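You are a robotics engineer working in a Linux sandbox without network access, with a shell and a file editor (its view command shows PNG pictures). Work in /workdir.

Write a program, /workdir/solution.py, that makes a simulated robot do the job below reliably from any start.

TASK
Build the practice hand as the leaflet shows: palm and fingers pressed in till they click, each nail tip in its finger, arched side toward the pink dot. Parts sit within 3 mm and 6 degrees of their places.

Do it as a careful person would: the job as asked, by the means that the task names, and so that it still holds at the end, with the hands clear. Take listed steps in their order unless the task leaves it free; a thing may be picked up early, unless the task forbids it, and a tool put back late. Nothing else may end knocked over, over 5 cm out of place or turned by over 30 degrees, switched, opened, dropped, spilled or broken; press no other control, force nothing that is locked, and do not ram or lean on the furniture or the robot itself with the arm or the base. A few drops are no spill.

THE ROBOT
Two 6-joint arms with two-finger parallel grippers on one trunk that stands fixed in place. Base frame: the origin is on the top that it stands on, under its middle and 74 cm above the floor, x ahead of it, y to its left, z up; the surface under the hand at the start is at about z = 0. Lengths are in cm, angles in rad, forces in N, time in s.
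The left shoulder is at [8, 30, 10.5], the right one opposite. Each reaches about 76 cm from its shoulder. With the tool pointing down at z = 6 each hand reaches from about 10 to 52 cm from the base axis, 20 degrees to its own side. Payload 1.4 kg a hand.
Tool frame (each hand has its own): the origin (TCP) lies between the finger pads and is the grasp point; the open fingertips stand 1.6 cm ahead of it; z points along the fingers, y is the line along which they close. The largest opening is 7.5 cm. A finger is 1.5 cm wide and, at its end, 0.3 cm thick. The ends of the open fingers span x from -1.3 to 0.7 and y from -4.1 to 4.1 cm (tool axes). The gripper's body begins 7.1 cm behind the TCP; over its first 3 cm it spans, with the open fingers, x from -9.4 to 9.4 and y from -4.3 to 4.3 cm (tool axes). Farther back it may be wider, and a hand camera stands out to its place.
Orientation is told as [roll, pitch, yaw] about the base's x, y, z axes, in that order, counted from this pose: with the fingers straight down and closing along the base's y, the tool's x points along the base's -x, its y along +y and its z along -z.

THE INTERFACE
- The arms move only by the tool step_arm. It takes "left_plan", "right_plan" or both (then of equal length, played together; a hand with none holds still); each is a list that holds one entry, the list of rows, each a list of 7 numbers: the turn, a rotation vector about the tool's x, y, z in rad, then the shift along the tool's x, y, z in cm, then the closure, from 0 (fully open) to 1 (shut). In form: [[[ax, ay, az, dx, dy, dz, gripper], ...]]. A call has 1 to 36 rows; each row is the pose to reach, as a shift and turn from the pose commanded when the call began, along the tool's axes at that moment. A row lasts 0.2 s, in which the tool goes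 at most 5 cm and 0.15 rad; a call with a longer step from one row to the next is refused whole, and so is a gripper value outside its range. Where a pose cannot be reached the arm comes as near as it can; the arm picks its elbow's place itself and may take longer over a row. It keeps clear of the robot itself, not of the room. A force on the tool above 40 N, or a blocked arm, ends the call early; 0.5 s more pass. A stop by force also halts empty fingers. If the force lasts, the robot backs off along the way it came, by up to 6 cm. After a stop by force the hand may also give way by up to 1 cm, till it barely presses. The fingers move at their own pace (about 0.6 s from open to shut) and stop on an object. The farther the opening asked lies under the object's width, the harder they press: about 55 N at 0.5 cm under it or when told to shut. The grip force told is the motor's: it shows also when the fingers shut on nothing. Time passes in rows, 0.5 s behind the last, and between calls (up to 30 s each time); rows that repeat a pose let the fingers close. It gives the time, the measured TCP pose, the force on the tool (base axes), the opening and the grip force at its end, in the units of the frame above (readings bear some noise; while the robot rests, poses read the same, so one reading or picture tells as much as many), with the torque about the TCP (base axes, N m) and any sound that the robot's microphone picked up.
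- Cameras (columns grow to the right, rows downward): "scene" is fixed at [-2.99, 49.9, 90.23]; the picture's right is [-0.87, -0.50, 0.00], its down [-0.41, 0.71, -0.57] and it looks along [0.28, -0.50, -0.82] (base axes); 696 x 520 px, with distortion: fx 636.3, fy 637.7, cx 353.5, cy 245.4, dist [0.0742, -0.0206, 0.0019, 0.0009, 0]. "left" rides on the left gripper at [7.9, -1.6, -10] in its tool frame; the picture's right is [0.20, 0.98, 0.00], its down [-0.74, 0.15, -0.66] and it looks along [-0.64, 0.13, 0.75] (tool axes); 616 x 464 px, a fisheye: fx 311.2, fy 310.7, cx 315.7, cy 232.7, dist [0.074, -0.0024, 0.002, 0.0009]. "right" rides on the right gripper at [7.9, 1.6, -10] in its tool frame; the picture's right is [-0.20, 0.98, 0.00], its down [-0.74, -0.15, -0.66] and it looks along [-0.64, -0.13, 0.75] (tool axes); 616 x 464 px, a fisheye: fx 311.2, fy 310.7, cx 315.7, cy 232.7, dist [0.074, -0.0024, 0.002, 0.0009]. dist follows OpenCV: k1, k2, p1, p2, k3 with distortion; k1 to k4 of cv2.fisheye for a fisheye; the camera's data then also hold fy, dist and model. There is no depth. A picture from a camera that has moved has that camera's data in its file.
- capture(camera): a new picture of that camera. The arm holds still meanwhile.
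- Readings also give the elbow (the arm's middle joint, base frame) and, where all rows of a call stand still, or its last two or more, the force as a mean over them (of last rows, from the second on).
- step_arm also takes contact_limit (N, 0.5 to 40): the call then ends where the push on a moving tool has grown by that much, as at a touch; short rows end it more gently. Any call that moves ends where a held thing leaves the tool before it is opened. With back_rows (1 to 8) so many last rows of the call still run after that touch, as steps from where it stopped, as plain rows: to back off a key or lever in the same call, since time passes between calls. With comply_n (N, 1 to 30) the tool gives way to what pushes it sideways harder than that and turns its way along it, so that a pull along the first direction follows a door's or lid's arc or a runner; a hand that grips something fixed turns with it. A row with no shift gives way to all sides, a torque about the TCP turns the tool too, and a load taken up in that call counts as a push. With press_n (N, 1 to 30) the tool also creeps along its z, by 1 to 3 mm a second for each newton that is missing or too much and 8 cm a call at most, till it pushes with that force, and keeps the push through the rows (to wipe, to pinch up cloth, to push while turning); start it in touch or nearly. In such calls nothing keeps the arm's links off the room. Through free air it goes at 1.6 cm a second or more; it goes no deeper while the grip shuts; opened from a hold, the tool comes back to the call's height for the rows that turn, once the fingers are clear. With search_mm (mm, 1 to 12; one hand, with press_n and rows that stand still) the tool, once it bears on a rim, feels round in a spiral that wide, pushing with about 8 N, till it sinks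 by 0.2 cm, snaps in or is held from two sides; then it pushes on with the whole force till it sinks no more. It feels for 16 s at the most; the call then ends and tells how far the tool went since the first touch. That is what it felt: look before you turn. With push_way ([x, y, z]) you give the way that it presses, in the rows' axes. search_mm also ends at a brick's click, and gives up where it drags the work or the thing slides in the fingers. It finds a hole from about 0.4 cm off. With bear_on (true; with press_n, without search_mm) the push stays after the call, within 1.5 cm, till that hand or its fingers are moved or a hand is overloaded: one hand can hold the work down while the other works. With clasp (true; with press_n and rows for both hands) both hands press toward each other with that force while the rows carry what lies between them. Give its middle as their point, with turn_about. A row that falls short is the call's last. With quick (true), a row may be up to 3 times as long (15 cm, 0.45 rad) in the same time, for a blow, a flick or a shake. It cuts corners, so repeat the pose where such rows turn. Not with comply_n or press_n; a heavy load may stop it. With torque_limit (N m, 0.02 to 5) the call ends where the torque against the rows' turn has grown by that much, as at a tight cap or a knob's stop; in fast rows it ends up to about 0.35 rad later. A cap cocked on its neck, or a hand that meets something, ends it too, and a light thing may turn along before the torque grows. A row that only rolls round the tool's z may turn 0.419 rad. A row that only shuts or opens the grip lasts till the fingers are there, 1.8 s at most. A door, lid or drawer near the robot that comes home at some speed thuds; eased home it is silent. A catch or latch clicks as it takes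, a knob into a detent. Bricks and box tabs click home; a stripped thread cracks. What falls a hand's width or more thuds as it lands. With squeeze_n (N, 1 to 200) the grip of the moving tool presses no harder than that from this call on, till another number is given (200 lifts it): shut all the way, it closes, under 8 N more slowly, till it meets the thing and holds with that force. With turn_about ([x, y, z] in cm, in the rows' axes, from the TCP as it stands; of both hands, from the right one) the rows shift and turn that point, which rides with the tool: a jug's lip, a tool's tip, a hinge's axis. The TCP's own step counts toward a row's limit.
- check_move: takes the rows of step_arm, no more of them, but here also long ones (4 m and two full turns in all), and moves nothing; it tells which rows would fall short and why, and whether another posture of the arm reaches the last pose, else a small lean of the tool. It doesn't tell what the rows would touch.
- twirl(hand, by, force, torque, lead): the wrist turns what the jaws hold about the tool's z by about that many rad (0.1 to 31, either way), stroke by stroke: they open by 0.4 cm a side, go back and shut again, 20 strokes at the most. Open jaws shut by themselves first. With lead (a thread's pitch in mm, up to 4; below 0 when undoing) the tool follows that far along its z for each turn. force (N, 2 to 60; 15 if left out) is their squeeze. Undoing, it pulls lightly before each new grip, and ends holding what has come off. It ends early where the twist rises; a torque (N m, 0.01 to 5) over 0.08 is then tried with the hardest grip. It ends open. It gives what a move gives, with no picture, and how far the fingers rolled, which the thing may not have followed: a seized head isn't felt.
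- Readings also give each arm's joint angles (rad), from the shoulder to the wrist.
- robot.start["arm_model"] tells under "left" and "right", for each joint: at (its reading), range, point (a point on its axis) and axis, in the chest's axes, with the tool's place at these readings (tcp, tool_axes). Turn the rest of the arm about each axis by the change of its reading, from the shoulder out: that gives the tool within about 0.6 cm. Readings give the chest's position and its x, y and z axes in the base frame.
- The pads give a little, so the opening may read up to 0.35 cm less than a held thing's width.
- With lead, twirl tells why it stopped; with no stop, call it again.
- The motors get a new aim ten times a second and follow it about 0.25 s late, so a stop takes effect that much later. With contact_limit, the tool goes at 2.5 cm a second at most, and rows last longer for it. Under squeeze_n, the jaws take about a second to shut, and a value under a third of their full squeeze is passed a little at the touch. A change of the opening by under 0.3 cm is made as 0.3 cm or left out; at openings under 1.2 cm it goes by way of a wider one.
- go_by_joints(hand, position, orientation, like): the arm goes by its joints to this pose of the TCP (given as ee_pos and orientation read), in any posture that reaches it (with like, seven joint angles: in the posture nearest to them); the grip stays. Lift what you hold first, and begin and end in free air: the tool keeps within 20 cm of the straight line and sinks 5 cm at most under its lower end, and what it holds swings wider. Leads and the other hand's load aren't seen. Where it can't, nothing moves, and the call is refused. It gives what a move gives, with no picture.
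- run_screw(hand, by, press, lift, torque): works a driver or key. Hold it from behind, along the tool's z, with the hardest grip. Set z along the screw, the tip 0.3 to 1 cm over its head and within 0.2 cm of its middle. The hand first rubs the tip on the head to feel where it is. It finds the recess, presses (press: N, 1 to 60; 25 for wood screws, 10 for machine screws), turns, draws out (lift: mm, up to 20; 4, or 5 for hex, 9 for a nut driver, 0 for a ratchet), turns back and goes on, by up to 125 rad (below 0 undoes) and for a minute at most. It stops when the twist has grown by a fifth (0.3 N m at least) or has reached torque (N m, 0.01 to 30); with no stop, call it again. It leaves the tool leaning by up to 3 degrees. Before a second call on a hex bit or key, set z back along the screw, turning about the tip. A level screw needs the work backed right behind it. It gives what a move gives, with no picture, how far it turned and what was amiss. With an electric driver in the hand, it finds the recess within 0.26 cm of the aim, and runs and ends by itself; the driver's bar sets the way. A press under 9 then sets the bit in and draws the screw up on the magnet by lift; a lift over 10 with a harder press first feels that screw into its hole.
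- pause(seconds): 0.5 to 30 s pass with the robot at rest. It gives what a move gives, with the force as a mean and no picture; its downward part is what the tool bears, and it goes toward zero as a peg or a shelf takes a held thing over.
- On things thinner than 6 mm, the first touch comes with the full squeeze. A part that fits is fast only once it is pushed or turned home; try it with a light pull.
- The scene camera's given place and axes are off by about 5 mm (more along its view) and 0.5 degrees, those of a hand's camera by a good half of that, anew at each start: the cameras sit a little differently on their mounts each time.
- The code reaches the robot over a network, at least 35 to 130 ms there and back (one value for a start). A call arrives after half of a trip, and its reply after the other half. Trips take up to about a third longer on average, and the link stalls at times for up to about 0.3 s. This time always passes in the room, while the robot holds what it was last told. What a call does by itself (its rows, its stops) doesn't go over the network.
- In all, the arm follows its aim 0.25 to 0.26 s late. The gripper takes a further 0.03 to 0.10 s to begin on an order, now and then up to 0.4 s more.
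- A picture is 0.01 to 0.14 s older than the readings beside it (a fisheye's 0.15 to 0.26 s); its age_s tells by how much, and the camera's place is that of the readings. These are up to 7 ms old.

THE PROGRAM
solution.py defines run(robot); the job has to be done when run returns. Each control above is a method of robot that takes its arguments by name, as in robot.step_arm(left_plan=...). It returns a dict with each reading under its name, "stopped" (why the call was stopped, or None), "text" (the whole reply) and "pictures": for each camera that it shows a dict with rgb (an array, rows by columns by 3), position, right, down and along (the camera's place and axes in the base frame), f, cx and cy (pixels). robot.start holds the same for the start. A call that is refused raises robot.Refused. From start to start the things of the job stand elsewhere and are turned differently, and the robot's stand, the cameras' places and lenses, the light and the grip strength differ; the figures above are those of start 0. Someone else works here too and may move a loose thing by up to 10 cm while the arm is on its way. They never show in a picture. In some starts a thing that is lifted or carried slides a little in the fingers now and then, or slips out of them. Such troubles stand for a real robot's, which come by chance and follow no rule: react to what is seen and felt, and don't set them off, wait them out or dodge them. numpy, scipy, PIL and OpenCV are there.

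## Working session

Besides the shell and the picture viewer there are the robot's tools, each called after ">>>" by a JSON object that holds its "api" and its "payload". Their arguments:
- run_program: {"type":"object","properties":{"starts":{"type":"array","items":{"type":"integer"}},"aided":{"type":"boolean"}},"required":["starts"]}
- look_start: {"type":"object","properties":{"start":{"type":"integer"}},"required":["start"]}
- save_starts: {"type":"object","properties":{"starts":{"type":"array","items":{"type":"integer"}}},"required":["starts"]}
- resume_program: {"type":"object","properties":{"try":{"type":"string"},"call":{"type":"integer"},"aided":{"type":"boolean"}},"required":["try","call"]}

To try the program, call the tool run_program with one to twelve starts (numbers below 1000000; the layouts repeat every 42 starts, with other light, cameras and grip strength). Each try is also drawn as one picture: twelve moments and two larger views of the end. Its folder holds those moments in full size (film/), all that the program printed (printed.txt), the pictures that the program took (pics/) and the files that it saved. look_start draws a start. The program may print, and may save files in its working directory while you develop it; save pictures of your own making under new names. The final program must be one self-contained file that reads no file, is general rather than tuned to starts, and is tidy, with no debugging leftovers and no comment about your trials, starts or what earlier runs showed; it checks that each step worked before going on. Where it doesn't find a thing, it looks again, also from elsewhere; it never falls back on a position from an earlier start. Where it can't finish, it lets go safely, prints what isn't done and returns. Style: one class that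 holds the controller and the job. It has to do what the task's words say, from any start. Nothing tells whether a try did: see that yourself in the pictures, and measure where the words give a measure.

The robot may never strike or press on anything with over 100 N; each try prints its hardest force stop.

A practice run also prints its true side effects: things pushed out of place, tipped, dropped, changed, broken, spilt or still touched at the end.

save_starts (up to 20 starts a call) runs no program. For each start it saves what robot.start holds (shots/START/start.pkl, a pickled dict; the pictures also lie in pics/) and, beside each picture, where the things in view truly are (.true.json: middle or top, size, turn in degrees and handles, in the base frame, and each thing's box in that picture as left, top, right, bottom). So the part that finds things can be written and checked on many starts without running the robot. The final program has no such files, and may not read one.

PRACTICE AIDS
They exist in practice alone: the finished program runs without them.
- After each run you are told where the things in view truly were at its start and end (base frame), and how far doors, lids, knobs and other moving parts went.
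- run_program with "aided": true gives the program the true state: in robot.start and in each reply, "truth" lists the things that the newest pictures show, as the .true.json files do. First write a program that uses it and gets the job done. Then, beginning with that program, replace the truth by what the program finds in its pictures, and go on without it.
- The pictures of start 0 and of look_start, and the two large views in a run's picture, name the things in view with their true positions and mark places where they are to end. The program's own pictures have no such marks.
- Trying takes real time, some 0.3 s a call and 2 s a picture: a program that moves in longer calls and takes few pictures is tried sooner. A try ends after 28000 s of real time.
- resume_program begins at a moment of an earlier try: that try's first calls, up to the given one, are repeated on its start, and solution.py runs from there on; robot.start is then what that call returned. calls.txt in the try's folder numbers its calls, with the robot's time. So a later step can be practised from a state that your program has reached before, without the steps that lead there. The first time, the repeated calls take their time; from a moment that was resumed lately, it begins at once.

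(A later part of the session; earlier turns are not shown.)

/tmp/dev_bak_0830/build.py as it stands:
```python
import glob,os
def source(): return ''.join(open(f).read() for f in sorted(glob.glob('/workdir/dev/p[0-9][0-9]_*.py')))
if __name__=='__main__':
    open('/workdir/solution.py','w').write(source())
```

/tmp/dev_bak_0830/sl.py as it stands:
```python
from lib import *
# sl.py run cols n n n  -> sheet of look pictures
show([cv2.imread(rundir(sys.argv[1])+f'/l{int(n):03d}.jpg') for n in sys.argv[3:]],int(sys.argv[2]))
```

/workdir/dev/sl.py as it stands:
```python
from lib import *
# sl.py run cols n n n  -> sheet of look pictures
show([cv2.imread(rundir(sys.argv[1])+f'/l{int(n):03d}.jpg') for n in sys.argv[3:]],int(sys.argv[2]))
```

```bash
cd /workdir/dev; cat p25_parts.py; cat seg.sh whole.py dev.py build.py
```

```text
# ---------------------------------------------------------------- the parts
# A part's frame is the one it has in the built hand: z up from where it bears on the part below, -y
# toward the pink dot, the thumb at -x.

X, Y, Z = np.eye(3)
JAW_CORNERS = np.array([[0.69, 0, 1.46], [-0.59, 0, 1.46], [-2.93, 0, -1.19]])
DISC_TOP, POST_TOP, PEG, NAIL_BED, SLOT_Y, SLOT_DEPTH = 1.38, 7.5, 1.2, 1.4, -0.315, 0.9
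HOVER = 0.5
NAIL_TONES = {"yellow": YELLOW, "teal": TEAL, "red": RED, "blue": BLUE, "purple": PURPLE}


def grips(point, down, closings, tilts, width, play, pad=0.85, reach=None, cost=0.0, squeeze=200):
    """Ways to hold a part.

    The jaws come along `down`, tilted about their closing line, and take the point `pad` ahead of the
    TCP. With `reach`, they go just that far beyond the point. They are opened by `play` more than `width`.
    """
    found, middle = [], np.array([0.05, 0, pad])
    for closing in closings:
        for tilt in np.radians(tilts):
            R = np.c_[np.cross(closing, down), closing, down] @ ry(tilt)
            ahead = ((JAW_CORNERS - middle) @ R.T @ down).max()
            if reach is None or ahead < 1.35:
                at = point - R @ middle + (0 if reach is None else reach - ahead) * down
                found.append(SimpleNamespace(T=pose(R, at), width=width, opening=min(width + play, FULL_OPENING),
                                             point=np.array(point, float), cost=cost, squeeze=squeeze))
    return found


def pushes(point):
    """Ways to bring shut jaws just over a point, with a level edge of theirs that runs about along y."""
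    edges = [(rx(tilt), (0.05, 0.27 * np.sign(tilt), 1.46)) for tilt in np.radians(range(-50, 51, 10))]
    edges.append((ry(0.848), (-1.2, 0, 0.77)))
    found = []
    for yaw in np.radians(range(0, 360, 15)):
        for R, contact in edges:
            R = rz(yaw) @ DOWN @ R
            found.append(SimpleNamespace(T=pose(R, point + HOVER * Z - R @ contact), width=0.0, opening=0.0,
                                         point=np.array(point, float), cost=3 * np.cos(yaw) ** 2))
    return found


def kind(mesh, prisms, tone=GREY, holds=(), rests=(np.eye(4),), turns=(np.eye(4),), top=(0, 0, 0)):
    """A shape with the ways to hold it, the ways it can lie on the table and the turns that leave it alike."""
    return SimpleNamespace(mesh=mesh, prisms=prisms, balls=filled(prisms), tone=tone, holds=holds, rests=rests,
                           turns=turns, pushes=holds and pushes(top), slot=None, rolls=False)


def stand_kind():
    disc = loft([oval(r, r, z, count=64) for r, z in ((6.2, 0), (6.2, 1.2), (6.05, 1.35))], GREY, np.pi)
    post = loft([rect(0.8, 0.5, 1.2), rect(0.8, 0.5, POST_TOP - 0.2), rect(0.6, 0.3, POST_TOP)], GREY, np.pi)
    return kind(join(disc, post, patch(oval(0.82, 0.82, 1.37, 0, -4.42), PINK)),
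                [prism((6.2, 6.2, 0.68), (0, 0, 0.68), 6.2), prism((0.8, 0.5, 3.1), (0, 0, 4.4))])


def leaflet_kind():
    lean = rx(-0.47)
    return kind(moved(loft([rect(21, 0.1, 0), rect(21, 0.1, 29.7)], GREY), pose(lean)),
                [prism((21, 2, 14), lean @ [0, 1.8, 16], 0, lean), prism((21, 2, 2), (0, 2, 2)),
                 prism((21, 4, 12), (0, 16, 12))])


def rack_kind(a, b, top, hole, places):
    holes = [patch(rect(*hole, top + 0.01, x), WOOD) for x in places]
    return kind(join(loft([rounded(a, b, 0.4, 0), rounded(a, b, 0.4, top)], WOOD), *holes),
                [prism((a, b, top / 2), (0, 0, top / 2), 0.4)], WOOD)


def ring_kind(a, b, height, tone):
    mesh = join(loft([oval(a, b, 0, count=40), oval(a, b, height, count=40)], tone),
                patch(rect(0.84, 0.54, height + 0.01), tone), patch(rect(0.84, 0.54, -0.01), tone, False))
    over = pose(rx(np.pi), (0, 0, height))
    holds = grips(0.3 * height * Z, -Z, (Y, -Y), range(-45, 46, 15), 2 * b, 2.0, reach=0.08)
    holds += grips(0.3 * height * Z, -Z, (X, -X), range(-45, 46, 15), 2 * a, 2.0, reach=0.08, cost=0.8)
    holds += [SimpleNamespace(**dict(vars(hold), T=over @ hold.T, point=app(over, hold.point))) for hold in holds]
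    rests = [np.eye(4)]
    if height > 2:
        rests.append(pose(rx(np.pi / 2), (0, 0, b)))
        for side in (Y, -Y):
            holds += grips(height / 2 * Z + 1.2 * side, -side, (Z, -Z), (-30, 0, 30), height, 2.0, cost=1.0)
    return kind(mesh, [prism((a, b, height / 2), (0, 0, height / 2), b)], tone, holds, rests,
                [turned @ pose(rz(yaw)) for turned in (np.eye(4), over) for yaw in (0, np.pi)], (1.9, 0, height))


def palm_kind():
    body = ((0, 2.8, 2, 2), (0.8, 2.99, 1.935, 2.13), (1.8, 3.53, 1.845, 2.4), (3, 3.98, 1.78, 2.62),
            (4.2, 4.29, 1.675, 2.95), (5.5, 4.43, 1.58, 3.2), (6.8, 4.52, 1.465, 3.63), (8, 4.385, 1.105, 4))
    stub = ((0.55, -2.33, 0.6, 0.75), (1.3, -3.26, 1.41, 1.36), (2, -4.315, 1.36, 1.5), (2.7, -5.225, 1.385, 1.4),
            (3.4, -5.66, 1.3, 1.29), (4.2, -6, 1.125, 1.115))
    mesh = join(loft([oval(a, b, z, power=power) for z, a, b, power in body], SKIN),
                loft([oval(a, b, z, x, count=20) for z, x, a, b in stub], SKIN, 1.0),
                *[patch(rect(0.477, 0.374, z + 0.01, x), SKIN) for x, z in ((-6, 4.2), (-3.3, 8), (-1.1, 8), (1.1, 8), (3.3, 8))],
                patch(rect(0.826, 0.526, -0.01), SKIN, False))
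    prisms = [prism((3.2, 1.9, 1), (0, 0, 1), 1.8), prism((4.2, 1.75, 1.5), (0, 0, 3.5), 1.4),
              prism((4.5, 1.5, 1.5), (0, 0, 6.5), 0.9), prism((1, 1.4, 1.6), (-4.5, 0, 2.2), 0.9, ry(-0.9)),
              prism((1.2, 1.2, 0.6), (-5.9, 0, 3.6), 1.2)]
    holds = grips((0, 0, 6.2), -Z, (Y, -Y), range(-60, 61, 15), 3.0, 2.4, pad=0.3)
    inward, _, across = ry(0.2).T
    holds += grips((-5, 0, 4.9), inward, (across, -across), range(-90, 91, 10), 6.55, 1.0, 0.75, 0.7, squeeze=35)
    return kind(mesh, prisms, SKIN, holds, [pose(rx(side * 1.655), (0, 0, 2.02)) for side in (1, -1)] + [np.eye(4)],
                top=(0, 0, 8))


def digit_kind(length, lean=0.0):
    """A finger; the thumb's tip stands `lean` to the side of its peg."""
    ledge = length - NAIL_BED

    def bow(z):
        return lean * np.sin(np.pi / 2 * min(z / (0.8 * ledge), 1))

    levels = ((0, 0.8), (0.017, 0.925), (0.22, 0.868), (0.44, 0.888), (0.555, 0.928), (0.68, 0.876), (0.85, 0.895), (1, 0.875))
    rings = [oval(r, r, share * ledge, bow(share * ledge), count=24) for share, r in levels]
    for z, r in ((0.01, 0.875), (0.42, 0.885), (0.77, 0.838), (1.09, 0.672), (1.3, 0.415), (1.4, 0.15)):
        rings.append(np.maximum(oval(r, r, ledge + z, lean, count=24), [-9, -0.115, 0]))
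    peg = loft([rect(0.33, 0.24, -PEG), rect(0.45, 0.358, 0.13 - PEG), rect(0.45, 0.358, 0)], GREY, np.pi)
    mesh = join(loft(rings, SKIN, 0.95), peg, patch(rect(0.635, 0.19, ledge + 0.02, lean, SLOT_Y), SKIN))
    prisms = [prism((0.45, 0.36, 0.6), (0, 0, -0.6)), prism((0.9, 0.9, 1), (bow(1), 0, 1), 0.9),
              prism((0.9, 0.9, ledge / 2 - 1), (lean, 0, ledge / 2 + 1), 0.9),
              prism((0.7, 0.45, 0.6), (lean, 0.35, ledge + 0.6), 0.4)]
    around = rz(np.radians(range(0, 360, 15)))[:, :, 1]
    holds = []
    for pad, cost in ((0.5, 0.0), (1.0, 0.3)):
        holds += grips((lean, 0, ledge - 0.9), -Z, around, range(-90, 91, 15), 1.8, 1.5, pad, cost=cost)
    bent = ry(np.arctan(bow(1.5) - bow(0.5)))
    holds += grips((bow(1), 0, 1), bent @ Z, around @ bent.T, (-90, -75, -60, -45, 45, 60, 75, 90), 1.8, 1.5, 1.0, cost=0.8)
    for closing, width in ((X, 0.9), (Y, 0.72)):
        holds += grips((0, 0, -0.75), Z, (closing, -closing), range(-90, 46, 15), width, 1.8, 1.05, reach=0.45)
    rolls = (0.18, np.pi - 0.18, np.pi / 2) if lean else (np.pi,)
    rests = [pose(rx(np.pi / 2 - (0.062 if lean else 0)) @ rz(roll), (0, 0, 0.92)) for roll in rolls]
    digit = kind(mesh, prisms, SKIN, holds, rests, top=(lean, 0.1, length))
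    digit.slot, digit.rolls = shift(lean, SLOT_Y, ledge - SLOT_DEPTH), not lean
    return digit


def nail_kind(tone):
    u = np.linspace(-1, 1, 7)
    rings = [np.vstack([np.c_[half * u, arch * u * u - 0.16, z + 0 * u], np.c_[half * u, arch * u * u - 0.14, z + 0 * u][::-1]])
             for z, half, arch in ((0, 0.595, 0.3), (1.6, 0.585, 0.3), (2.3, 0.54, 0.3), (2.9, 0.465, 0.28), (3.52, 0.36, 0.23))]
    holds = grips((0, 0, 3.0), -Z, (Y, -Y), range(-90, 61, 5), 0.32, 1.3, reach=0.55)
    holds += grips((0, 0.1, 2.9), -Z, (X, -X), range(-90, 61, 10), 1.0, 0.9, reach=0.55, cost=3.0)
    holds += grips((0, 0, 0.5), Z, (Y, -Y), range(-60, 46, 15), 0.32, 1.3, reach=0.55, cost=1.0)
    for side in (Y, -Y):
        holds += grips((0, 0, 0.8), side, (X, -X), (0,), 1.2, 1.5, reach=0.08, cost=1.0)
    return kind(loft(rings, tone, 1.0), [prism((0.6, 0.16, 1.75), (0, 0, 1.75))], tone, holds,
                [pose(rx(side * np.pi / 2), (0, 0, 0.16)) for side in (1, -1)], top=(0, 0, 3.52))


MEDIUM = digit_kind(7.1)
KINDS = {"stand": stand_kind(), "leaflet": leaflet_kind(),
         "finger rack": rack_kind(10.8, 2.4, 1.8, (0.52, 0.42), np.arange(-2, 3) * 4.2),
         "tip rack": rack_kind(8.8, 2.0, 1.33, (0.66, 0.22), np.arange(-2, 3) * 3.4),
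         "cuff": ring_kind(3.18, 2.38, 1.0, GOLD), "wrist piece": ring_kind(2.82, 2.01, 3.0, SKIN), "palm": palm_kind(),
         "index finger": MEDIUM, "middle finger": digit_kind(8.2), "ring finger": MEDIUM,
         "thumb": digit_kind(5.6, -1.1), "short finger": digit_kind(5.6),
         **{colour + " nail": nail_kind(tone) for colour, tone in NAIL_TONES.items()}}


def seat(base, T, depth, clicks=False, aside=-Y, lean=0.0):
    """Where a part goes on its base, how far it slides in, from which side it is brought there, and how
    far it leans on a wall that guides it."""
    return SimpleNamespace(base=base, T=T, depth=depth, clicks=clicks, aside=aside, lean=lean)


def post_seat(z, clicks=False):
    return seat("stand", shift(0, 0, DISC_TOP + z), POST_TOP - DISC_TOP - z, clicks)


# The leaflet's steps; within a step the order is free.
STEPS = [{"cuff": post_seat(0)}, {"wrist piece": post_seat(1)}, {"palm": post_seat(4, True)},
         {name + " finger": seat("palm", shift(x, 0, 8), PEG, True, X)
          for name, x in (("index", -3.3), ("middle", -1.1), ("ring", 1.1))},
         {"thumb": seat("palm", shift(-6, 0, 4.2), PEG, True),
          "short finger": seat("palm", shift(3.3, 0, 8), PEG, True, X)},
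         {colour + " nail": seat(digit, KINDS[digit].slot, SLOT_DEPTH, lean=0.12)
          for colour, digit in (("red", "thumb"), ("purple", "index finger"), ("yellow", "middle finger"),
                                ("teal", "ring finger"), ("blue", "short finger"))}]
SEATS = {name: place for step in STEPS for name, place in step.items()}
RACKED = {**{name + " finger": ("finger rack", shift(x, 0, 1.8)) for name, x in (("index", -4.2), ("ring", 4.2), ("middle", 8.4))},
          **{colour + " nail": ("tip rack", shift(3.4 * (k - 2), 0, 0.42)) for k, colour in enumerate(NAIL_TONES)}}
SUPPORTS = ("stand", "finger rack", "tip rack")
IN_SEAT = [0.04, 0.04, 0.02, 0.02, 0.02, 0.03]
#!/bin/bash
# seg.sh run_startK from_checkpoint [lines]
sed -E 's/ [lr]:[a-z ]{3,4}[0-9]+\/[0-9]+//g' /workdir/runs/$1/log.txt | awk -v a="== checkpoint $2" 'index($0,a)==1{f=1} f' | sed -E 's/ +/ /g; s/close_in miss/ci/; s/ strain / s/' | awk '{ if ($1=="look" || $1=="ci") printf "%s;", $0; else print $0 }' | head -${3:-60} | cut -c1-${W:-260}
import sys; sys.path.insert(0,'/workdir/dev')
import lib; lib.TRIES=14
from dev import *
def run(robot):
    quiet(lambda: Dev(Counter(robot)).build())
from lib import *
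from truth import truth
def truth_things(tr):
    "name -> world pose, in my frames"
    out={}; R=lambda t:rz(t['yaw']*d2r); med=[]
    for t in tr:
        n=t['name']; c=np.array(t['centre'],float); flat=pose(R(t),[c[0],c[1],0])
        if n=='hand stand': out['stand']=flat
        elif 'leaflet' in n: out['leaflet']=flat@shift(0,-9.65,0)
        elif 'rack' in n or n=='wrist piece': out[n]=flat
        elif n=='wrist cuff': out['cuff']=flat
        elif n=='palm': out[n]=pose(R(t)@rx(1.655),c)@shift(1.3,0,-4)
        elif n=='thumb': out[n]=pose(R(t)@rx(86*d2r)@rz(.18),c)@shift(.55,0,-2.2)
        elif n=='short finger': out[n]=pose(R(t)@rx(-np.pi/2),c)@shift(0,0,-2.2)
        elif 'nail' in n and 'tip rack' not in out: out['tip rack']=flat@shift(-3.4*(list(NAIL_TONES).index(n.split()[0])-2),0,0)
    return out
KID={id(k):n for n,k in KINDS.items()}
class Pick(pickle.Pickler):
    def persistent_id(s,o): return KID.get(id(o))
class Unpick(pickle.Unpickler):
    def persistent_load(s,n): return KINDS[n]
def snap(run,n,cls=None):
    d,P,args=Unpick(open(rundir(run)+f'/s{int(n):03d}.pkl','rb')).load(); cls=cls or Quiet; s=cls.__new__(cls); vars(s).update(d); s.snapping=False
    pics=[s.develop(p['name'],dict(p,rgb=cv2.imdecode(p['png'],1))) for p in P]; s.lenses={h:pics[0] for h in SIDE}; return s,pics,args
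class Counter:
    def __init__(s,robot,n=0): s.r=robot; s.n=n; s.start=robot.start; s.Refused=robot.Refused
    def __getattr__(s,k):
        f=getattr(s.r,k)
        def g(**kw):
            s.n+=1; r=f(**kw)
            new={x:r[x] for x in r if x not in s.start and x not in('truth','pictures','text','taken') and 'mean' not in x and 'joints allow' not in x and 'so far' not in x}
            if new or r.get('stopped'): print('      !',s.n,k,r.get('stopped'),new)
            return r
        return g
class Dev(HandBuilder):
    n=0
    def save_pic(s,pic,tag,**kw):
        d={k:v for k,v in pic.items() if k not in('soft','items','balls')}; cam=s.cameras[pic['name']]
        d.update(tag=tag,eye=s.where(cam),mount=cam.T,gains=s.gains[pic['name']],arms={h:dict(q=a.q,aim=a.aim,opening=a.opening,T=s.where(a)) for h,a in s.arms.items()},things={t.name:s.where(t) for t in s.found()},time=s.reply['time'],**kw)
        pickle.dump(d,open(f'p{s.n:03d}.pkl','wb')); s.n+=1
    shots=0
    def snapshot(s,pics,*args):
        if pics[0] is None or not s.snapping: return
        d={k:v for k,v in vars(s).items() if k not in('robot','fit','lenses','reply')}
        P=[dict({k:v for k,v in p.items() if k not in('soft','items','balls','rgb')},png=cv2.imencode('.png',p['rgb'])[1]) for p in pics]
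        with open(f's{s.shots+1:03d}.pkl','wb') as f: Pick(f).dump((d,P,args))
    snapping=True
    def seen(s,pics,fit,body,attempt):
        q=s.quality(fit,body); s.shots+=1
        print(f'      look {s.shots} {body.name[:6]} q{q:.2f} try{attempt} strain {fit.strain:.0f}',' '.join(f'{i.pic["name"][0]}:{i.body.name[:4]}{i.score*100:.0f}/{i.count}' for i in fit.items if i.count>15))
        ims=[]
        for p in pics:
            c=project(p,app(inv(s.where(s.cameras[p['name']]))@s.where(body),body.kind.mesh.corners)); m=(c.max(0)+c.min(0))/2; r=max((c.max(0)-c.min(0)).max()*0.6,55)
            m=np.clip(m,r if r<230 else 230,[616-min(r,230),464-min(r,230)])
            ims.append(draw(p,fit.items,400,np.r_[m-r,m+r],f'{s.shots} {p["name"]}',rad=10))
        cv2.imwrite(f'l{s.shots:03d}.jpg',sheet(ims,2))
    def overlay(s,pic,text):
        s.shots+=1; items=[i for i in s.stage(pic) if not s.is_arm(i.body)]; cv2.imwrite(f'l{s.shots:03d}.jpg',draw(pic,items,616,[0,0,616,464],f'{s.shots} {text}',rad=8))
    def searched(s,pic,things,finds):
        s.overlay(pic,'search'); out=[]
        for t in things:
            f=sorted([x[:2] for x in finds if x[2] is t])[::-1]
            if f: out.append(t.name[:5]+('+' if t.T is not None else '-')+','.join('%.1f/%.0f'%(a,b*100) for a,b in f[:2]))
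        print(f'      search {s.shots}',' '.join(out))
    def leaflet_seen(s,pic,best):
        t=s.things['leaflet']; t.T=best[1]; s.overlay(pic,'leaflet'); t.T=None; print(f'      leaflet {s.shots} {best[0]:.2f}')
    def compare(s,tr):
        W=truth_things(tr); out=[]
        for n,t in s.things.items():
            if t.parent is not None: continue
            if t.T is None: out.append(n[:5]+':LOST')
            elif n in W:
                c=t.kind.mesh.corners.mean(0); out.append('%s:%.1f,%.0f'%(n[:5],norm(app(t.T,c)-app(W[n],c)),min(norm(rlog((inv(W[n])@t.T@M)[:3,:3])) for M in t.kind.turns)/d2r))
        print('errors',' '.join(out))
    def from_truth(s,tr):
        W=truth_things(tr)
        s.unseen=[]
        for n,k in KINDS.items():
            if n in W: s.lay(s.things[n],W[n],0.3,0.04)
        for n,(rack,T) in RACKED.items():
            if rack in W: s.put(s.things[n],s.things[rack],T,IN_SEAT)
    def checkpoint(s,tag):
        d={k:v for k,v in vars(s).items() if k not in('robot','fit')}; d['calls']=s.robot.n; f=open(f'c_{tag.replace(" ","_")}.pkl','wb'); Pick(f).dump(d); f.close(); print(f'== checkpoint {tag}: call {s.robot.n} t={s.reply["time"]:.0f}',flush=True)
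        if tag=='survey': s.compare(truth(start_no()%42))
    @classmethod
    def restore(c,robot,run,tag):
        s=c.__new__(c); d=Unpick(open(rundir(run)+f'/c_{tag.replace(" ","_")}.pkl','rb')).load(); s.robot=Counter(robot,d.pop('calls')); vars(s).update(d)
        for t in s.things.values(): t.kind=KINDS[t.name]
        return s
class Quiet(Dev):
    def seen(s,pics,fit,body,attempt): s.last=(s.quality(fit,body),attempt,fit)
    def searched(s,pic,things,finds): s.finds=finds
def start_no(): return int(os.getcwd().split('start')[-1])
def quiet(f):
    "full log to log.txt, only the gist to stdout"
    import contextlib,traceback
    with open('log.txt','w',buffering=1) as o, contextlib.redirect_stdout(o):
        try: f()
        except Exception: traceback.print_exc(file=o)
    L=open('log.txt').read().splitlines()
    print('\n'.join([l[:110] for l in L if not l.startswith((' ','==','pick','held','errors','shove'))][-14:]+[l for l in L if l.startswith('==')][-1:]))
import glob
def source():
    s=''.join(open(f).read() for f in sorted(glob.glob('/workdir/dev/p[0-9][0-9]_*.py')))
    return ''.join(l for l in s.splitlines(True) if not l.rstrip().endswith('# DEV'))
if __name__=='__main__':
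    open('/workdir/solution.py','w').write(source())
```

```bash
cd /workdir/dev; cat p20_shapes.py p30_vision.py p35_search.py
```

```text
# ---------------------------------------------------------------- surfaces
# Tones are log colour ratios (red to green, yellow to blue), with grey at zero.

(GREY, TABLE, SKIN, WOOD, GOLD, PINK, RED, PURPLE, YELLOW, TEAL, BLUE), UNSEEN = range(11), -1
TONES = np.array([[0, 0], [-0.13, 0.01], [0.29, 0.31], [0.22, 0.45], [0.27, 0.85], [0.9, 0.1],
                  [1.1, 0.75], [0.36, -0.44], [0.13, 1.1], [-0.6, -0.28], [-0.31, -0.7]])


def surface(corners, faces, tone, crease=0.7):
    """Triangles with their normals and edges; an edge is sharp where it bends by over `crease`."""
    corners, faces = np.asarray(corners, float), np.asarray(faces)
    a, b, c = np.moveaxis(corners[faces], 1, 0)
    normals = unit(np.cross(b - a, c - a))
    edges = np.sort(np.stack([faces, np.roll(faces, -1, 1)], -1).reshape(-1, 2), 1)
    keys = edges @ [len(corners), 1]
    first = np.unique(keys, return_index=True)[1]
    last = len(keys) - 1 - np.unique(keys[::-1], return_index=True)[1]
    sharp = (first == last) | ((normals[first // 3] * normals[last // 3]).sum(1) < np.cos(crease))
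    return SimpleNamespace(corners=corners, faces=faces, normals=normals, edges=edges[first],
                           sides=np.c_[first, last] // 3, sharp=sharp, tones=np.full(len(first), tone))


def loft(rings, tone, crease=0.7):
    """A closed skin over a row of rings."""
    rings = np.asarray(rings, float)
    m, n = rings.shape[:2]
    k, l = np.arange(n), (np.arange(n) + 1) % n
    i, j = ((np.arange(m - 1)[:, None] * n + x).ravel() for x in (k, l))
    cap, top = np.full(n, m * n), (m - 1) * n
    faces = np.vstack([np.c_[i, j, j + n], np.c_[i, j + n, i + n], np.c_[cap, l, k], np.c_[cap + 1, k + top, l + top]])
    corners = np.vstack([rings.reshape(-1, 3), rings[0].mean(0), rings[-1].mean(0)])
    return surface(corners, faces if np.linalg.det(corners[faces]).sum() > 0 else faces[:, ::-1], tone, crease)


def patch(ring, tone, up=True):
    """A mark or the mouth of a hole, seen from one side only."""
    k = np.arange(len(ring))
    faces = np.c_[np.full(len(k), len(k)), k, np.roll(k, -1)]
    return surface(np.vstack([ring, np.mean(ring, 0)]), faces if up else faces[:, ::-1], tone)


def oval(a, b, z, x=0.0, y=0.0, count=32, power=2.0):
    t = np.arange(count) * 2 * np.pi / count
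    r = (abs(np.cos(t)) ** power + abs(np.sin(t)) ** power) ** (-1 / power)
    return np.c_[x + a * r * np.cos(t), y + b * r * np.sin(t), np.full(count, float(z))]


def rect(a, b, z, x=0.0, y=0.0):
    return np.array([[x + a, y + b, z], [x - a, y + b, z], [x - a, y - b, z], [x + a, y - b, z]], float)


def rounded(a, b, radius, z):
    ring = oval(radius, radius, z, count=12)
    corners = rect(a - radius, b - radius, 0)
    return np.vstack([corner + ring[np.arange(3 * k, 3 * k + 4) % 12] for k, corner in enumerate(corners)])


def join(*meshes):
    corners = np.cumsum([0] + [len(m.corners) for m in meshes])
    faces = np.cumsum([0] + [len(m.faces) for m in meshes])
    starts = {"faces": corners, "edges": corners, "sides": faces}
    return SimpleNamespace(**{
        key: np.concatenate([vars(m)[key] + starts[key][k] if key in starts else vars(m)[key]
                             for k, m in enumerate(meshes)]) for key in vars(meshes[0])})


def moved(mesh, T):
    return SimpleNamespace(**dict(vars(mesh), corners=app(T, mesh.corners), normals=mesh.normals @ T[:3, :3].T))


def jaw_mesh(side):
    levels = ((1.463, -0.586, -0.015, 0.269), (-1.194, -2.93, 0.103, 0.75), (-5.0, -6.284, 0.273, 2.344),
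              (-7.0, -8.3, 0.35, 2.8))
    mesh = loft([[[0.69, side * inner, z], [0.69, side * outer, z], [x, side * (inner + 0.3), z], [x, side * inner, z]]
                 for z, x, inner, outer in levels], GREY, np.pi)
    mesh.tones[mesh.corners[mesh.edges, 2].min(1) < -5.01] = UNSEEN
    return mesh


JAWS = {side: jaw_mesh(side) for side in (-1, 1)}
GRIPPER_BODY = loft([rect(5, 5.5, -6.1, -4), rect(5, 5.5, -12, -4)], UNSEEN)


def gripper_mesh(opening):
    return join(*[moved(JAWS[side], shift(0, side * opening / 2, 0)) for side in JAWS], GRIPPER_BODY)

# ---------------------------------------------------------------- fitting shapes to pictures

OPPONENT = np.array([[0.3, 0.5, 0.2], [1.6, -1.6, 0], [0.5, 0.5, -1.0]], np.float32)


def chroma(rgb):
    r, g, b = np.moveaxis(np.log(np.maximum(rgb, 0) + 4), -1, 0)
    return np.stack([r - g, (r + g) / 2 - b], -1)


def likeness(rgb, tones):
    """How well colours go with tones, from 0 to 1; lenient, for light and shade."""
    want = TONES[tones]
    return 1 / (1 + (norm(chroma(rgb) - want) / (0.13 + 0.35 * norm(want))) ** 4)


def sample(image, pixels):
    xy = np.asarray(pixels, np.float32)
    return cv2.remap(image, xy[..., 0], xy[..., 1], cv2.INTER_CUBIC, borderMode=cv2.BORDER_REPLICATE)


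def subset(points, keep):
    return SimpleNamespace(**{key: value[keep] for key, value in vars(points).items()})


def outline(pic, mesh, T, gap):
    """Points, `gap` pixels apart, on the outline and the creases of a mesh at T in the camera's frame."""
    corners = app(T, mesh.corners)
    front = (((mesh.normals @ T[:3, :3].T) * corners[mesh.faces[:, 0]]).sum(1) < 0)[mesh.sides]
    rim = front[:, 0] != front[:, 1]
    edge = np.flatnonzero((rim | (mesh.sharp & front[:, 0])) & (mesh.tones != UNSEEN))
    ends = corners[mesh.edges[edge]]
    lengths = norm(np.diff(project(pic, ends), axis=1))[:, 0] * (ends[..., 2].min(1) > 1)
    marks = np.r_[0, np.cumsum(lengths)]
    gap = max(gap, marks[-1] / 450)
    at = np.arange(gap / 2, marks[-1], gap)
    k = np.searchsorted(marks, at) - 1
    share, edge, a, b = ((at - marks[k]) / lengths[k])[:, None], edge[k], ends[k, 0], ends[k, 1]
    point = a + (b - a) * share
    pixel = project(pic, point)
    normal = unit(project(pic, point + 0.01 * unit(b - a)) - pixel)[:, ::-1] * [1, -1]
    face = corners[mesh.faces[np.where(front[edge, 0], *mesh.sides[edge].T)]].mean(1)
    normal *= -np.sign(((project(pic, point + 0.01 * unit(face - point)) - pixel) * normal).sum(1))[:, None]
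    points = SimpleNamespace(point=point, local=app(inv(T), point), pixel=pixel, normal=normal, edge=edge,
                             share=share, tone=mesh.tones[edge], rim=rim[edge])
    return subset(points, in_picture(pic, pixel))


def depth(directions, mesh, T):
    """The distance along unit rays to a mesh; infinite where they miss it."""
    corners, result = app(T, mesh.corners), np.full(len(directions), np.inf)
    middle = (corners.max(0) + corners.min(0)) / 2
    beyond = middle @ middle - norm(corners - middle).max() ** 2
    near = np.flatnonzero(directions @ middle > np.sqrt(beyond)) if beyond > 0 else np.arange(len(directions))
    if len(near):
        normals, faces = mesh.normals @ T[:3, :3].T, corners[mesh.faces]
        offsets = (normals * faces[:, 0]).sum(1)
        normals, faces, offsets = normals[offsets < 0], faces[offsets < 0], offsets[offsets < 0]
        walls, d = np.cross(faces, np.roll(faces, -1, 1)).astype(np.float32), directions[near].astype(np.float32)
        i, j = np.nonzero((d @ walls[:, 0].T <= 0) & (d @ walls[:, 1].T <= 0) & (d @ walls[:, 2].T <= 0))
        np.minimum.at(result, near[i], offsets[j] / np.minimum((d[i] * normals[j]).sum(1), -1e-9))
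    return result


def behind_balls(points, balls):
    """Which points are hidden from the origin; both may come in stacks."""
    along = unit(points) @ np.swapaxes(balls[..., :3], -1, -2)
    clear = (norm(balls[..., :3]) ** 2 - balls[..., 3] ** 2)[..., None, :]
    return ((along > 0) & (along < norm(points)[..., None]) & (along ** 2 > clear)).any(-1)


def seen_outline(item, gap=3.0):
    """The outline of an item, without what other things hide or nearly hide."""
    pic = item.pic
    points = outline(pic, item.mesh, item.T, gap)
    if len(points.point):
        points = subset(points, depth(unit(points.point), item.mesh, item.T) > norm(points.point) - 0.1)
        points = subset(points, ~behind_balls(points.point, pic["balls"]))
    beside = rays(pic, np.vstack([points.pixel + side * points.normal for side in (-2.5, 2.5)]))
    nearest = np.full(len(beside), np.inf)
    for other in pic["items"]:
        if other is not item:
            nearest = np.minimum(nearest, depth(beside, other.mesh, other.T))
    return subset(points, nearest.reshape(2, -1).min(0) > norm(points.point) - 0.3)


def edge_worth(points, inner, outer, contrast, plain):
    """How much steps of colour look like the edges that are expected at these points."""
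    tone, rim = points.tone[:, None], points.rim[:, None]
    inside, outside = likeness(inner, tone), likeness(outer, tone)
    fits = np.where(rim, inside * (1 - 0.6 * outside * (tone != GREY)), np.maximum(inside, outside))
    return contrast ** 2 / (contrast ** 2 + plain ** 2) * (0.1 + 0.9 * fits)


def grain(soft):
    """The usual step of colour that noise alone makes in a picture."""
    colours = cv2.blur(soft, (1, 3))[60:-60, 60:-60] @ OPPONENT.T
    return np.median(norm(colours[:, 2:] - (colours[:, 1:-1] + colours[:, :-2]) / 2))


def find_edges(pic, points, reach):
    """Adds to each point the four best steps of colour across its line: offsets in pixels, and worth."""
    steps = np.arange(-reach - 2, reach + 2.01, 0.5)
    line = points.pixel[:, None] + steps[:, None] * points.normal[:, None]
    along = (points.normal[:, ::-1] * [-1, 1])[:, None]
    profile = sum(sample(pic["soft"], line + k * along) for k in (-1, 0, 1)) / 3
    colours, at = profile @ OPPONENT.T, (steps[3:] + steps[:-3])[1:-1] / 2
    rise = norm(colours[:, 3:] - colours[:, :-3])
    beyond_noise = np.sqrt(np.maximum(rise ** 2 - (2 * pic["grain"]) ** 2, 0))
    contrast = (beyond_noise / ((colours[:, 3:, 0] + colours[:, :-3, 0]) / 2 + 25))[:, 1:-1]
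    contrast *= (rise[:, 1:-1] > rise[:, :-2]) & (rise[:, 1:-1] >= rise[:, 2:])
    i, k = np.arange(len(rise))[:, None], np.argsort(-contrast * np.exp(-0.5 * (at / reach) ** 2), axis=1)[:, :4]
    a, b, c = rise[i, k], rise[i, k + 1], rise[i, k + 2]
    points.offsets = at[k] + 0.25 * np.clip((a - c) / np.minimum(a - 2 * b + c, -1e-6), -2, 2)
    worth = edge_worth(points, profile[i, np.maximum(k - 2, 0)], profile[i, np.minimum(k + 7, len(steps) - 1)],
                       contrast[i, k], 0.05)
    points.worth = worth * np.sqrt(contrast[i, k] / (contrast[i, k].max(1, keepdims=True) + 1e-6))


def pixel_rates(pic, T, local):
    """Where points of a body appear, and how fast they move there with a small motion of the body."""
    point = app(T, local)
    pixel = project(pic, point)
    rates = np.stack([project(pic, point + 1e-3 * axis) - pixel for axis in T[:3, :3].T], -1) * 1e3
    return pixel, np.concatenate([rates, np.cross(local[:, None], rates)], -1)


def misfit(item, sigma):
    """For each point: how far off its edge lies, how sure that is, and the rates for the item's motion."""
    points = item.points
    pixel, rates = pixel_rates(item.pic, item.T, points.local)
    offsets = points.offsets - ((pixel - points.pixel) * points.normal).sum(1)[:, None]
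    odds = points.worth * np.exp(-0.5 * (offsets / sigma) ** 2)
    total = odds.sum(1)
    return ((odds ** 2 * offsets).sum(1) / ((odds ** 2).sum(1) + 1e-12), total / (total + 0.15),
            np.einsum("ni,nij->nj", points.normal, rates))


def best_shift(item, points, spread):
    """The shift in the picture, within a 2 x 2 covariance, that lays an outline best on edges."""
    reach = min(3 * np.sqrt(np.linalg.eigvalsh(spread)[1]), 60)
    step = max(1.5, reach / 16)
    shifts = np.stack(grid(*[np.arange(-(reach // step), reach // step + 1) * step] * 2), -1)
    far = ((shifts @ np.linalg.inv(spread)) * shifts).sum(1)
    shifts, far = shifts[far < 10], far[far < 10]
    points = subset(points, slice(None, None, 1 + len(points.point) // 100))
    inner, outer = (sample(item.pic["soft"], (points.pixel + side * points.normal)[:, None] + shifts)
                    for side in (-0.5 - step, 0.5 + step))
    contrast = norm((inner - outer) @ OPPONENT.T) / ((inner + outer) @ OPPONENT[0] / 2 + 25)
    return shifts[np.argmax(edge_worth(points, inner, outer, contrast, 0.12).mean(0) - 0.008 * far)]


def fit_items(items, expected, spread):
    """Moves items onto the edges in their pictures.

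    Their motions (six numbers each) are known beforehand as a mean and a covariance. Gives the
    fitted motions and the weight that the pictures lend them; each item gets a score from 0 to 1.
    """
    starts, motions, size = [item.T for item in items], np.zeros(len(expected)), len(expected)
    slots = [slice(k, k + 6) for k in range(0, size, 6)]

    def carry():
        for item, start, slot in zip(items, starts, slots):
            item.T = start @ nudge(motions[slot])

    unsure, reach = spread.copy(), 2.0
    for item, slot in zip(items, slots):
        points = seen_outline(item, 4.0)
        if len(points.point) < 12:
            continue
        rates = pixel_rates(item.pic, item.T, points.local)[1]
        mean = rates.mean(0)
        blur = mean @ unsure[slot, slot] @ mean.T + 0.5 * np.eye(2)
        if np.trace(blur) > 2.5 ** 2:
            gain = unsure[:, slot] @ mean.T @ np.linalg.inv(blur + np.eye(2))
            motions += gain @ best_shift(item, points, blur)
            unsure -= gain @ mean @ unsure[slot]
            carry()
        reach = max(reach, 2.5 * np.sqrt(np.einsum("nij,jk,nik->", rates, unsure[slot, slot], rates) / len(rates)))
    for reach in [r for r in (12, 6) if r < 1.7 * reach] + [3, 2]:
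        for item in items:
            item.points = seen_outline(item, 4.0 if reach > 2 else 2.5)
            if len(item.points.point):
                find_edges(item.pic, item.points, reach)
        for sigma in np.geomspace(reach / 2, max(reach / 6, 0.6), 4):
            weight, pull = np.zeros((size, size)), np.zeros(size)
            for item, slot in zip(items, slots):
                if len(item.points.point):
                    off, sure, rates = misfit(item, sigma)
                    rates = np.c_[rates, item.points.rim]
                    weighted = rates.T * sure * (reach > 2 or sure.mean() > 0.35) / (1.5 * sigma) ** 2
                    H, b = weighted @ rates, weighted @ off
                    swell = H[:6, 6] / (H[6, 6] + 1 / 0.25 ** 2)
                    weight[slot, slot], pull[slot] = H[:6, :6] - np.outer(swell, H[6, :6]), b[:6] - swell * b[6]
            motions = expected + spread @ np.linalg.solve(np.eye(size) + weight @ spread,
                                                          pull + weight @ (motions - expected))
            carry()
    for item in items:
        item.count = len(item.points.point)
        item.score = misfit(item, 0.8)[1].mean() if item.count else 0.0
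    return motions, weight


# ---------------------------------------------------------------- searching pictures
# A picture is laid flat on the table, and the shadow that a shape would cast from the camera is slid over it.

CELL = 1 / 3
TABLE_X, TABLE_Y = np.arange(-2, 76, CELL), np.arange(-51, 58, CELL)


def greenness(rgb):
    red, yellow = np.moveaxis(chroma(rgb), -1, 0)
    return np.clip((-red - 0.035) / 0.05, 0, 1) * (abs(yellow) < 0.25)


def evidence(rgb, tone):
    """Up to 1 where colours speak for a thing of a tone, and -1 where they show the bare table."""
    green = greenness(rgb)
    if tone == GREY:
        return np.clip((90 - rgb.mean(-1)) / 20, 0, 1) * (norm(chroma(rgb)) < 0.25) * (1 - green) - green
    nearest = norm(chroma(rgb)[..., None, :] - TONES).argmin(-1) == tone
    like = likeness(rgb, tone) * (0.6 + 0.4 * nearest)
    return like - green * (1 - like)


def cloud(mesh, tone):
    """Points all over the faces of a mesh that have a tone."""
    rng, faces = np.random.default_rng(0), mesh.corners[mesh.faces[np.unique(mesh.sides[mesh.tones == tone])]]
    areas = norm(np.cross(faces[:, 1] - faces[:, 0], faces[:, 2] - faces[:, 0])) / 2
    k = rng.choice(len(faces), int(22 * areas.sum()), p=areas / areas.sum())
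    return np.einsum("ni,nij->nj", rng.dirichlet([1, 1, 1], len(k)), faces[k])


def shadow_score(signs, points, eye, seed, reach):
    """Slides the shadow of points, set about a cell, over a map of evidence: the best score and cell."""
    points = points + [TABLE_X[seed[0]], TABLE_Y[seed[1]], 0]
    flat = eye[:2] + (points[:, :2] - eye[:2]) * eye[2] / np.maximum(eye[2] - points[:, 2:], 3)
    cells = np.rint((flat - [TABLE_X[0], TABLE_Y[0]]) / CELL).astype(int)
    low, size = cells.min(0) - 4, np.ptp(cells, axis=0) + 9
    shadow = np.zeros(size, np.float32)
    shadow[tuple((cells - low).T)] = 1
    shadow = cv2.morphologyEx(shadow, cv2.MORPH_CLOSE, np.ones((3, 3)))
    band = cv2.dilate(shadow, np.ones((7, 7))) - cv2.dilate(shadow, np.ones((3, 3)))
    shadow = cv2.blur(shadow, (3, 3)) * shadow
    window = cv2.warpAffine(signs, np.c_[np.eye(2), reach - low[::-1]], (size[::-1] + 2 * reach).tolist())
    scores = (cv2.matchTemplate(window, shadow, cv2.TM_CCORR) / shadow.sum()
              - 0.7 * cv2.matchTemplate(np.maximum(window, 0), band, cv2.TM_CCORR) / band.sum())
    return scores.max(), seed + np.unravel_index(scores.argmax(), scores.shape) - reach


def candidates(signs, kind, eye):
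    """Scores and poses at which a thing may lie, by a map of evidence."""
    points = cloud(kind.mesh, kind.tone)
    middle, size = points.mean(0), np.ptp(points, axis=0).max()
    mass = cv2.GaussianBlur(np.maximum(signs, 0), (0, 0), size / 5 / CELL)
    least, yaws, found = 0.15 * len(points) / 22 / size ** 2, np.radians(range(0, 360, 10)), []
    for _ in range(7):
        seed = np.array(np.unravel_index(mass.argmax(), mass.shape))
        if mass.max() < least:
            break
        cv2.circle(mass, seed[::-1].tolist(), int(0.6 * size / CELL), 0, -1)
        for rest in kind.rests:
            poses = pose(rz(yaws)) @ shift(*-app(rest, middle)[:2], 0) @ rest
            tried = [shadow_score(signs, app(T, points), eye, seed, int((2 + 0.3 * size) / CELL)) for T in poses]
            scores = np.array([score for score, _ in tried])
            peaks = np.flatnonzero(scores >= np.max([np.roll(scores, k) for k in range(-4, 5)], 0))
            found += [(scores[k], shift(*(tried[k][1] * CELL + [TABLE_X[0], TABLE_Y[0]]), 0) @ poses[k]) for k in peaks]
            if scores.max() < 0.2:
                break
    best = max([score for score, _ in found], default=0)
    return sorted([find for find in found if find[0] > max(0.35, best - 0.2)], key=lambda find: -find[0])[:32]
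```

```bash
cd /workdir/dev; W=330 ./seg.sh 034_start87 teal 70
```

```text
== checkpoint teal nail: call 711 t=1456
pick blue nail right 1.2 tool z [-0.574 0. -0.819] y [ 0. -1. 0.]
 look 143 tip ra q0.83 try0 s10; ci 2.2 [-1.012 0.044 -0.249]; ci 0 [0.128 3.624 0.359]; ci 0 [-3.594 -5.084 -5.69 ]; ci 0 [ 3.244 3.416 -0.305]; ci 0 [-0.323 -0.702 -1.162]; grasp width 0.0 0.32
blue nail: the jaws didn't close on the blue nail
 look 144 tip ra q0.66 try6 s33; look 145 blue n q0.09 try6 s5; search 146 tip r+2.0/76,1.6/56
 look 147 tip ra q0.80 try0 s4; look 148 blue n q0.12 try6 s1; look 149 tip ra q0.80 try6 s6; look 150 blue n q0.04 try6 s1; search 151 tip r+2.0/76,0.5/2
 look 152 tip ra q0.82 try0 s1; look 153 blue n q0.65 try6 s28;pick blue nail right 2.5 tool z [-0.707 0. -0.707] y [ 0. -1. 0.]
 look 154 tip ra q0.81 try0 s2; ci 2.2 [ 0.41 -0.865 -0.299]; ci 0 [-2.355 1.084 -2.952]; ci 0 [ 0.469 -0.256 0.337]; grasp width 0.0 0.32
blue nail: the jaws didn't close on the blue nail
 look 155 tip ra q0.76 try4 s9; look 156 blue n q0.66 try6 s7;pick blue nail right 3.5 tool z [-0.5 0. -0.866] y [ 0. -1. 0.]
 look 157 tip ra q0.84 try0 s4; ci 2.2 [1.077 0.553 1.068]; ci 0 [-1.475 -0.523 -1.549]; ci 0 [ 0.165 -0.914 -0.248]; ! 765 step_arm stopped in row 1 (right hand): the force on the tool passed its limit at 302 N (the readings are from after the stop); the commanded pose is now the measured one {'heard': 'thud, thud, thud, thud',
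 ! 766 go_by_joints None {'heard': 'thud, thud, thud, thud'}
 grasp width 0.0 0.32
blue nail: the jaws didn't close on the blue nail
 look 158 tip ra q0.01 try6 s0; search 159 tip r+0.0/100
 look 160 tip ra q0.01 try6 s0; look 161 tip ra q0.00 try6 s0; search 162 tip r+0.0/100
 look 163 tip ra q0.01 try6 s0; look 164 tip ra q0.00 try6 s0; search 165 
 search 166 
 search 167 
 search 168 
 search 169 
 search 170 
 search 171 
 search 172 
 search 173 
 search 174 
 search 175 
 search 176 
 search 177 
 search 178 
 search 179 
 search 180 
 search 181 
 search 182 
 search 183 
 search 184 
 search 185 
 search 186 
 search 187 
 search 188 
blue nail: the blue nail wasn't found
 search 189 
 search 190 
 search 191 
 search 192 
 search 193 
 search 194 
 search 195 
 search 196 
 search 197 
 search 198 
 search 199 
 search 200 
 search 201 
 search 202 
 search 203 
 search 204 
 search 205 
 search 206 
 search 207 
 search 208 
 search 209 
 search 210 
 search 211 
blue nail: the blue nail wasn't found
 search 212 
 search 213 
 search 214 
 search 215 
 search 216 
```

```bash
cd /workdir/dev; python sl.py 034_start87 4 143 144 145 146 147 148 153 154 156 157 158 159; sed -n '755,770p' ../runs/034_start87/calls.txt | cut -c1-400; grep -n "765 step_arm" ../runs/034_start87/log.txt | cut -c1-900; ls ../runs/034_start87 | grep -v '^[ls][0-9]'
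```

```text
755 1552.1 s step_arm
756 1554.9 s step_arm
757 1556.2 s pause
758 1556.3 s capture
759 1560.5 s step_arm
760 1561.7 s pause
761 1566.2 s step_arm
762 1567.4 s pause
763 1571.8 s step_arm
764 1573.0 s pause
765 1574.3 s step_arm
766 1575.2 s go_by_joints
767 1576.4 s step_arm
768 1577.7 s step_arm
769 1580.8 s step_arm
770 1582.1 s step_arm
366:      ! 765 step_arm stopped in row 1 (right hand): the force on the tool passed its limit at 302 N (the readings are from after the stop); the commanded pose is now the measured one {'heard': 'thud, thud, thud, thud', 'stopped in row 1 (right hand)': 'the force on the tool passed its limit at 302 N (the readings are from after the stop); the commanded pose is now the measured one'}
c_cuff.pkl
c_index_finger.pkl
c_middle_finger.pkl
c_palm.pkl
c_purple_nail.pkl
c_red_nail.pkl
c_ring_finger.pkl
c_short_finger.pkl
c_survey.pkl
c_teal_nail.pkl
c_thumb.pkl
c_wrist_piece.pkl
c_yellow_nail.pkl
calls.txt
film
film.png
log.txt
pics
printed.txt
solution.py
```

View /workdir/dev/out/a.png

```text
The path /workdir/dev/out/a.png does not exist. Please provide a valid path.
```

```bash
cd /workdir/dev; cat sl.py v2.py v1.py; ls /workdir/out | head
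```

```text
from lib import *
# sl.py run cols n n n  -> sheet of look pictures
show([cv2.imread(rundir(sys.argv[1])+f'/l{int(n):03d}.jpg') for n in sys.argv[3:]],int(sys.argv[2]))
import cv2,sys
ims=[cv2.imread(f'/workdir/runs/{a.split(":")[0]}/l{int(a.split(":")[1]):03d}.jpg') for a in sys.argv[1:]]
ims=[i[:,:400] if i[:,400:].max()<30 else i for i in ims]
from lib import show
show(ims,4 if max(i.shape[1] for i in ims)<500 else 2)
from dev import *
run=sys.argv[1]; ims=[]
for n in sys.argv[2:]:
    s,pics,args=snap(run,n); body,about,doubt=args
    ok=s.recognise(pics,body,about,doubt); print(n,ok,s.last[:2],[(i.pic['name'][0],i.body.name,round(i.score,2),i.count) for i in s.last[2].items])
    ims+=[draw(p,s.last[2].items,500,text=f'{n} {p["name"]}',rad=12) for p in pics]
show(ims,4 if len(ims)>2 else 2)
a.png
b.png
c.png
cuff.png
d.png
f0.jpg
f1.jpg
f10.jpg
f11.jpg
f12.jpg
```

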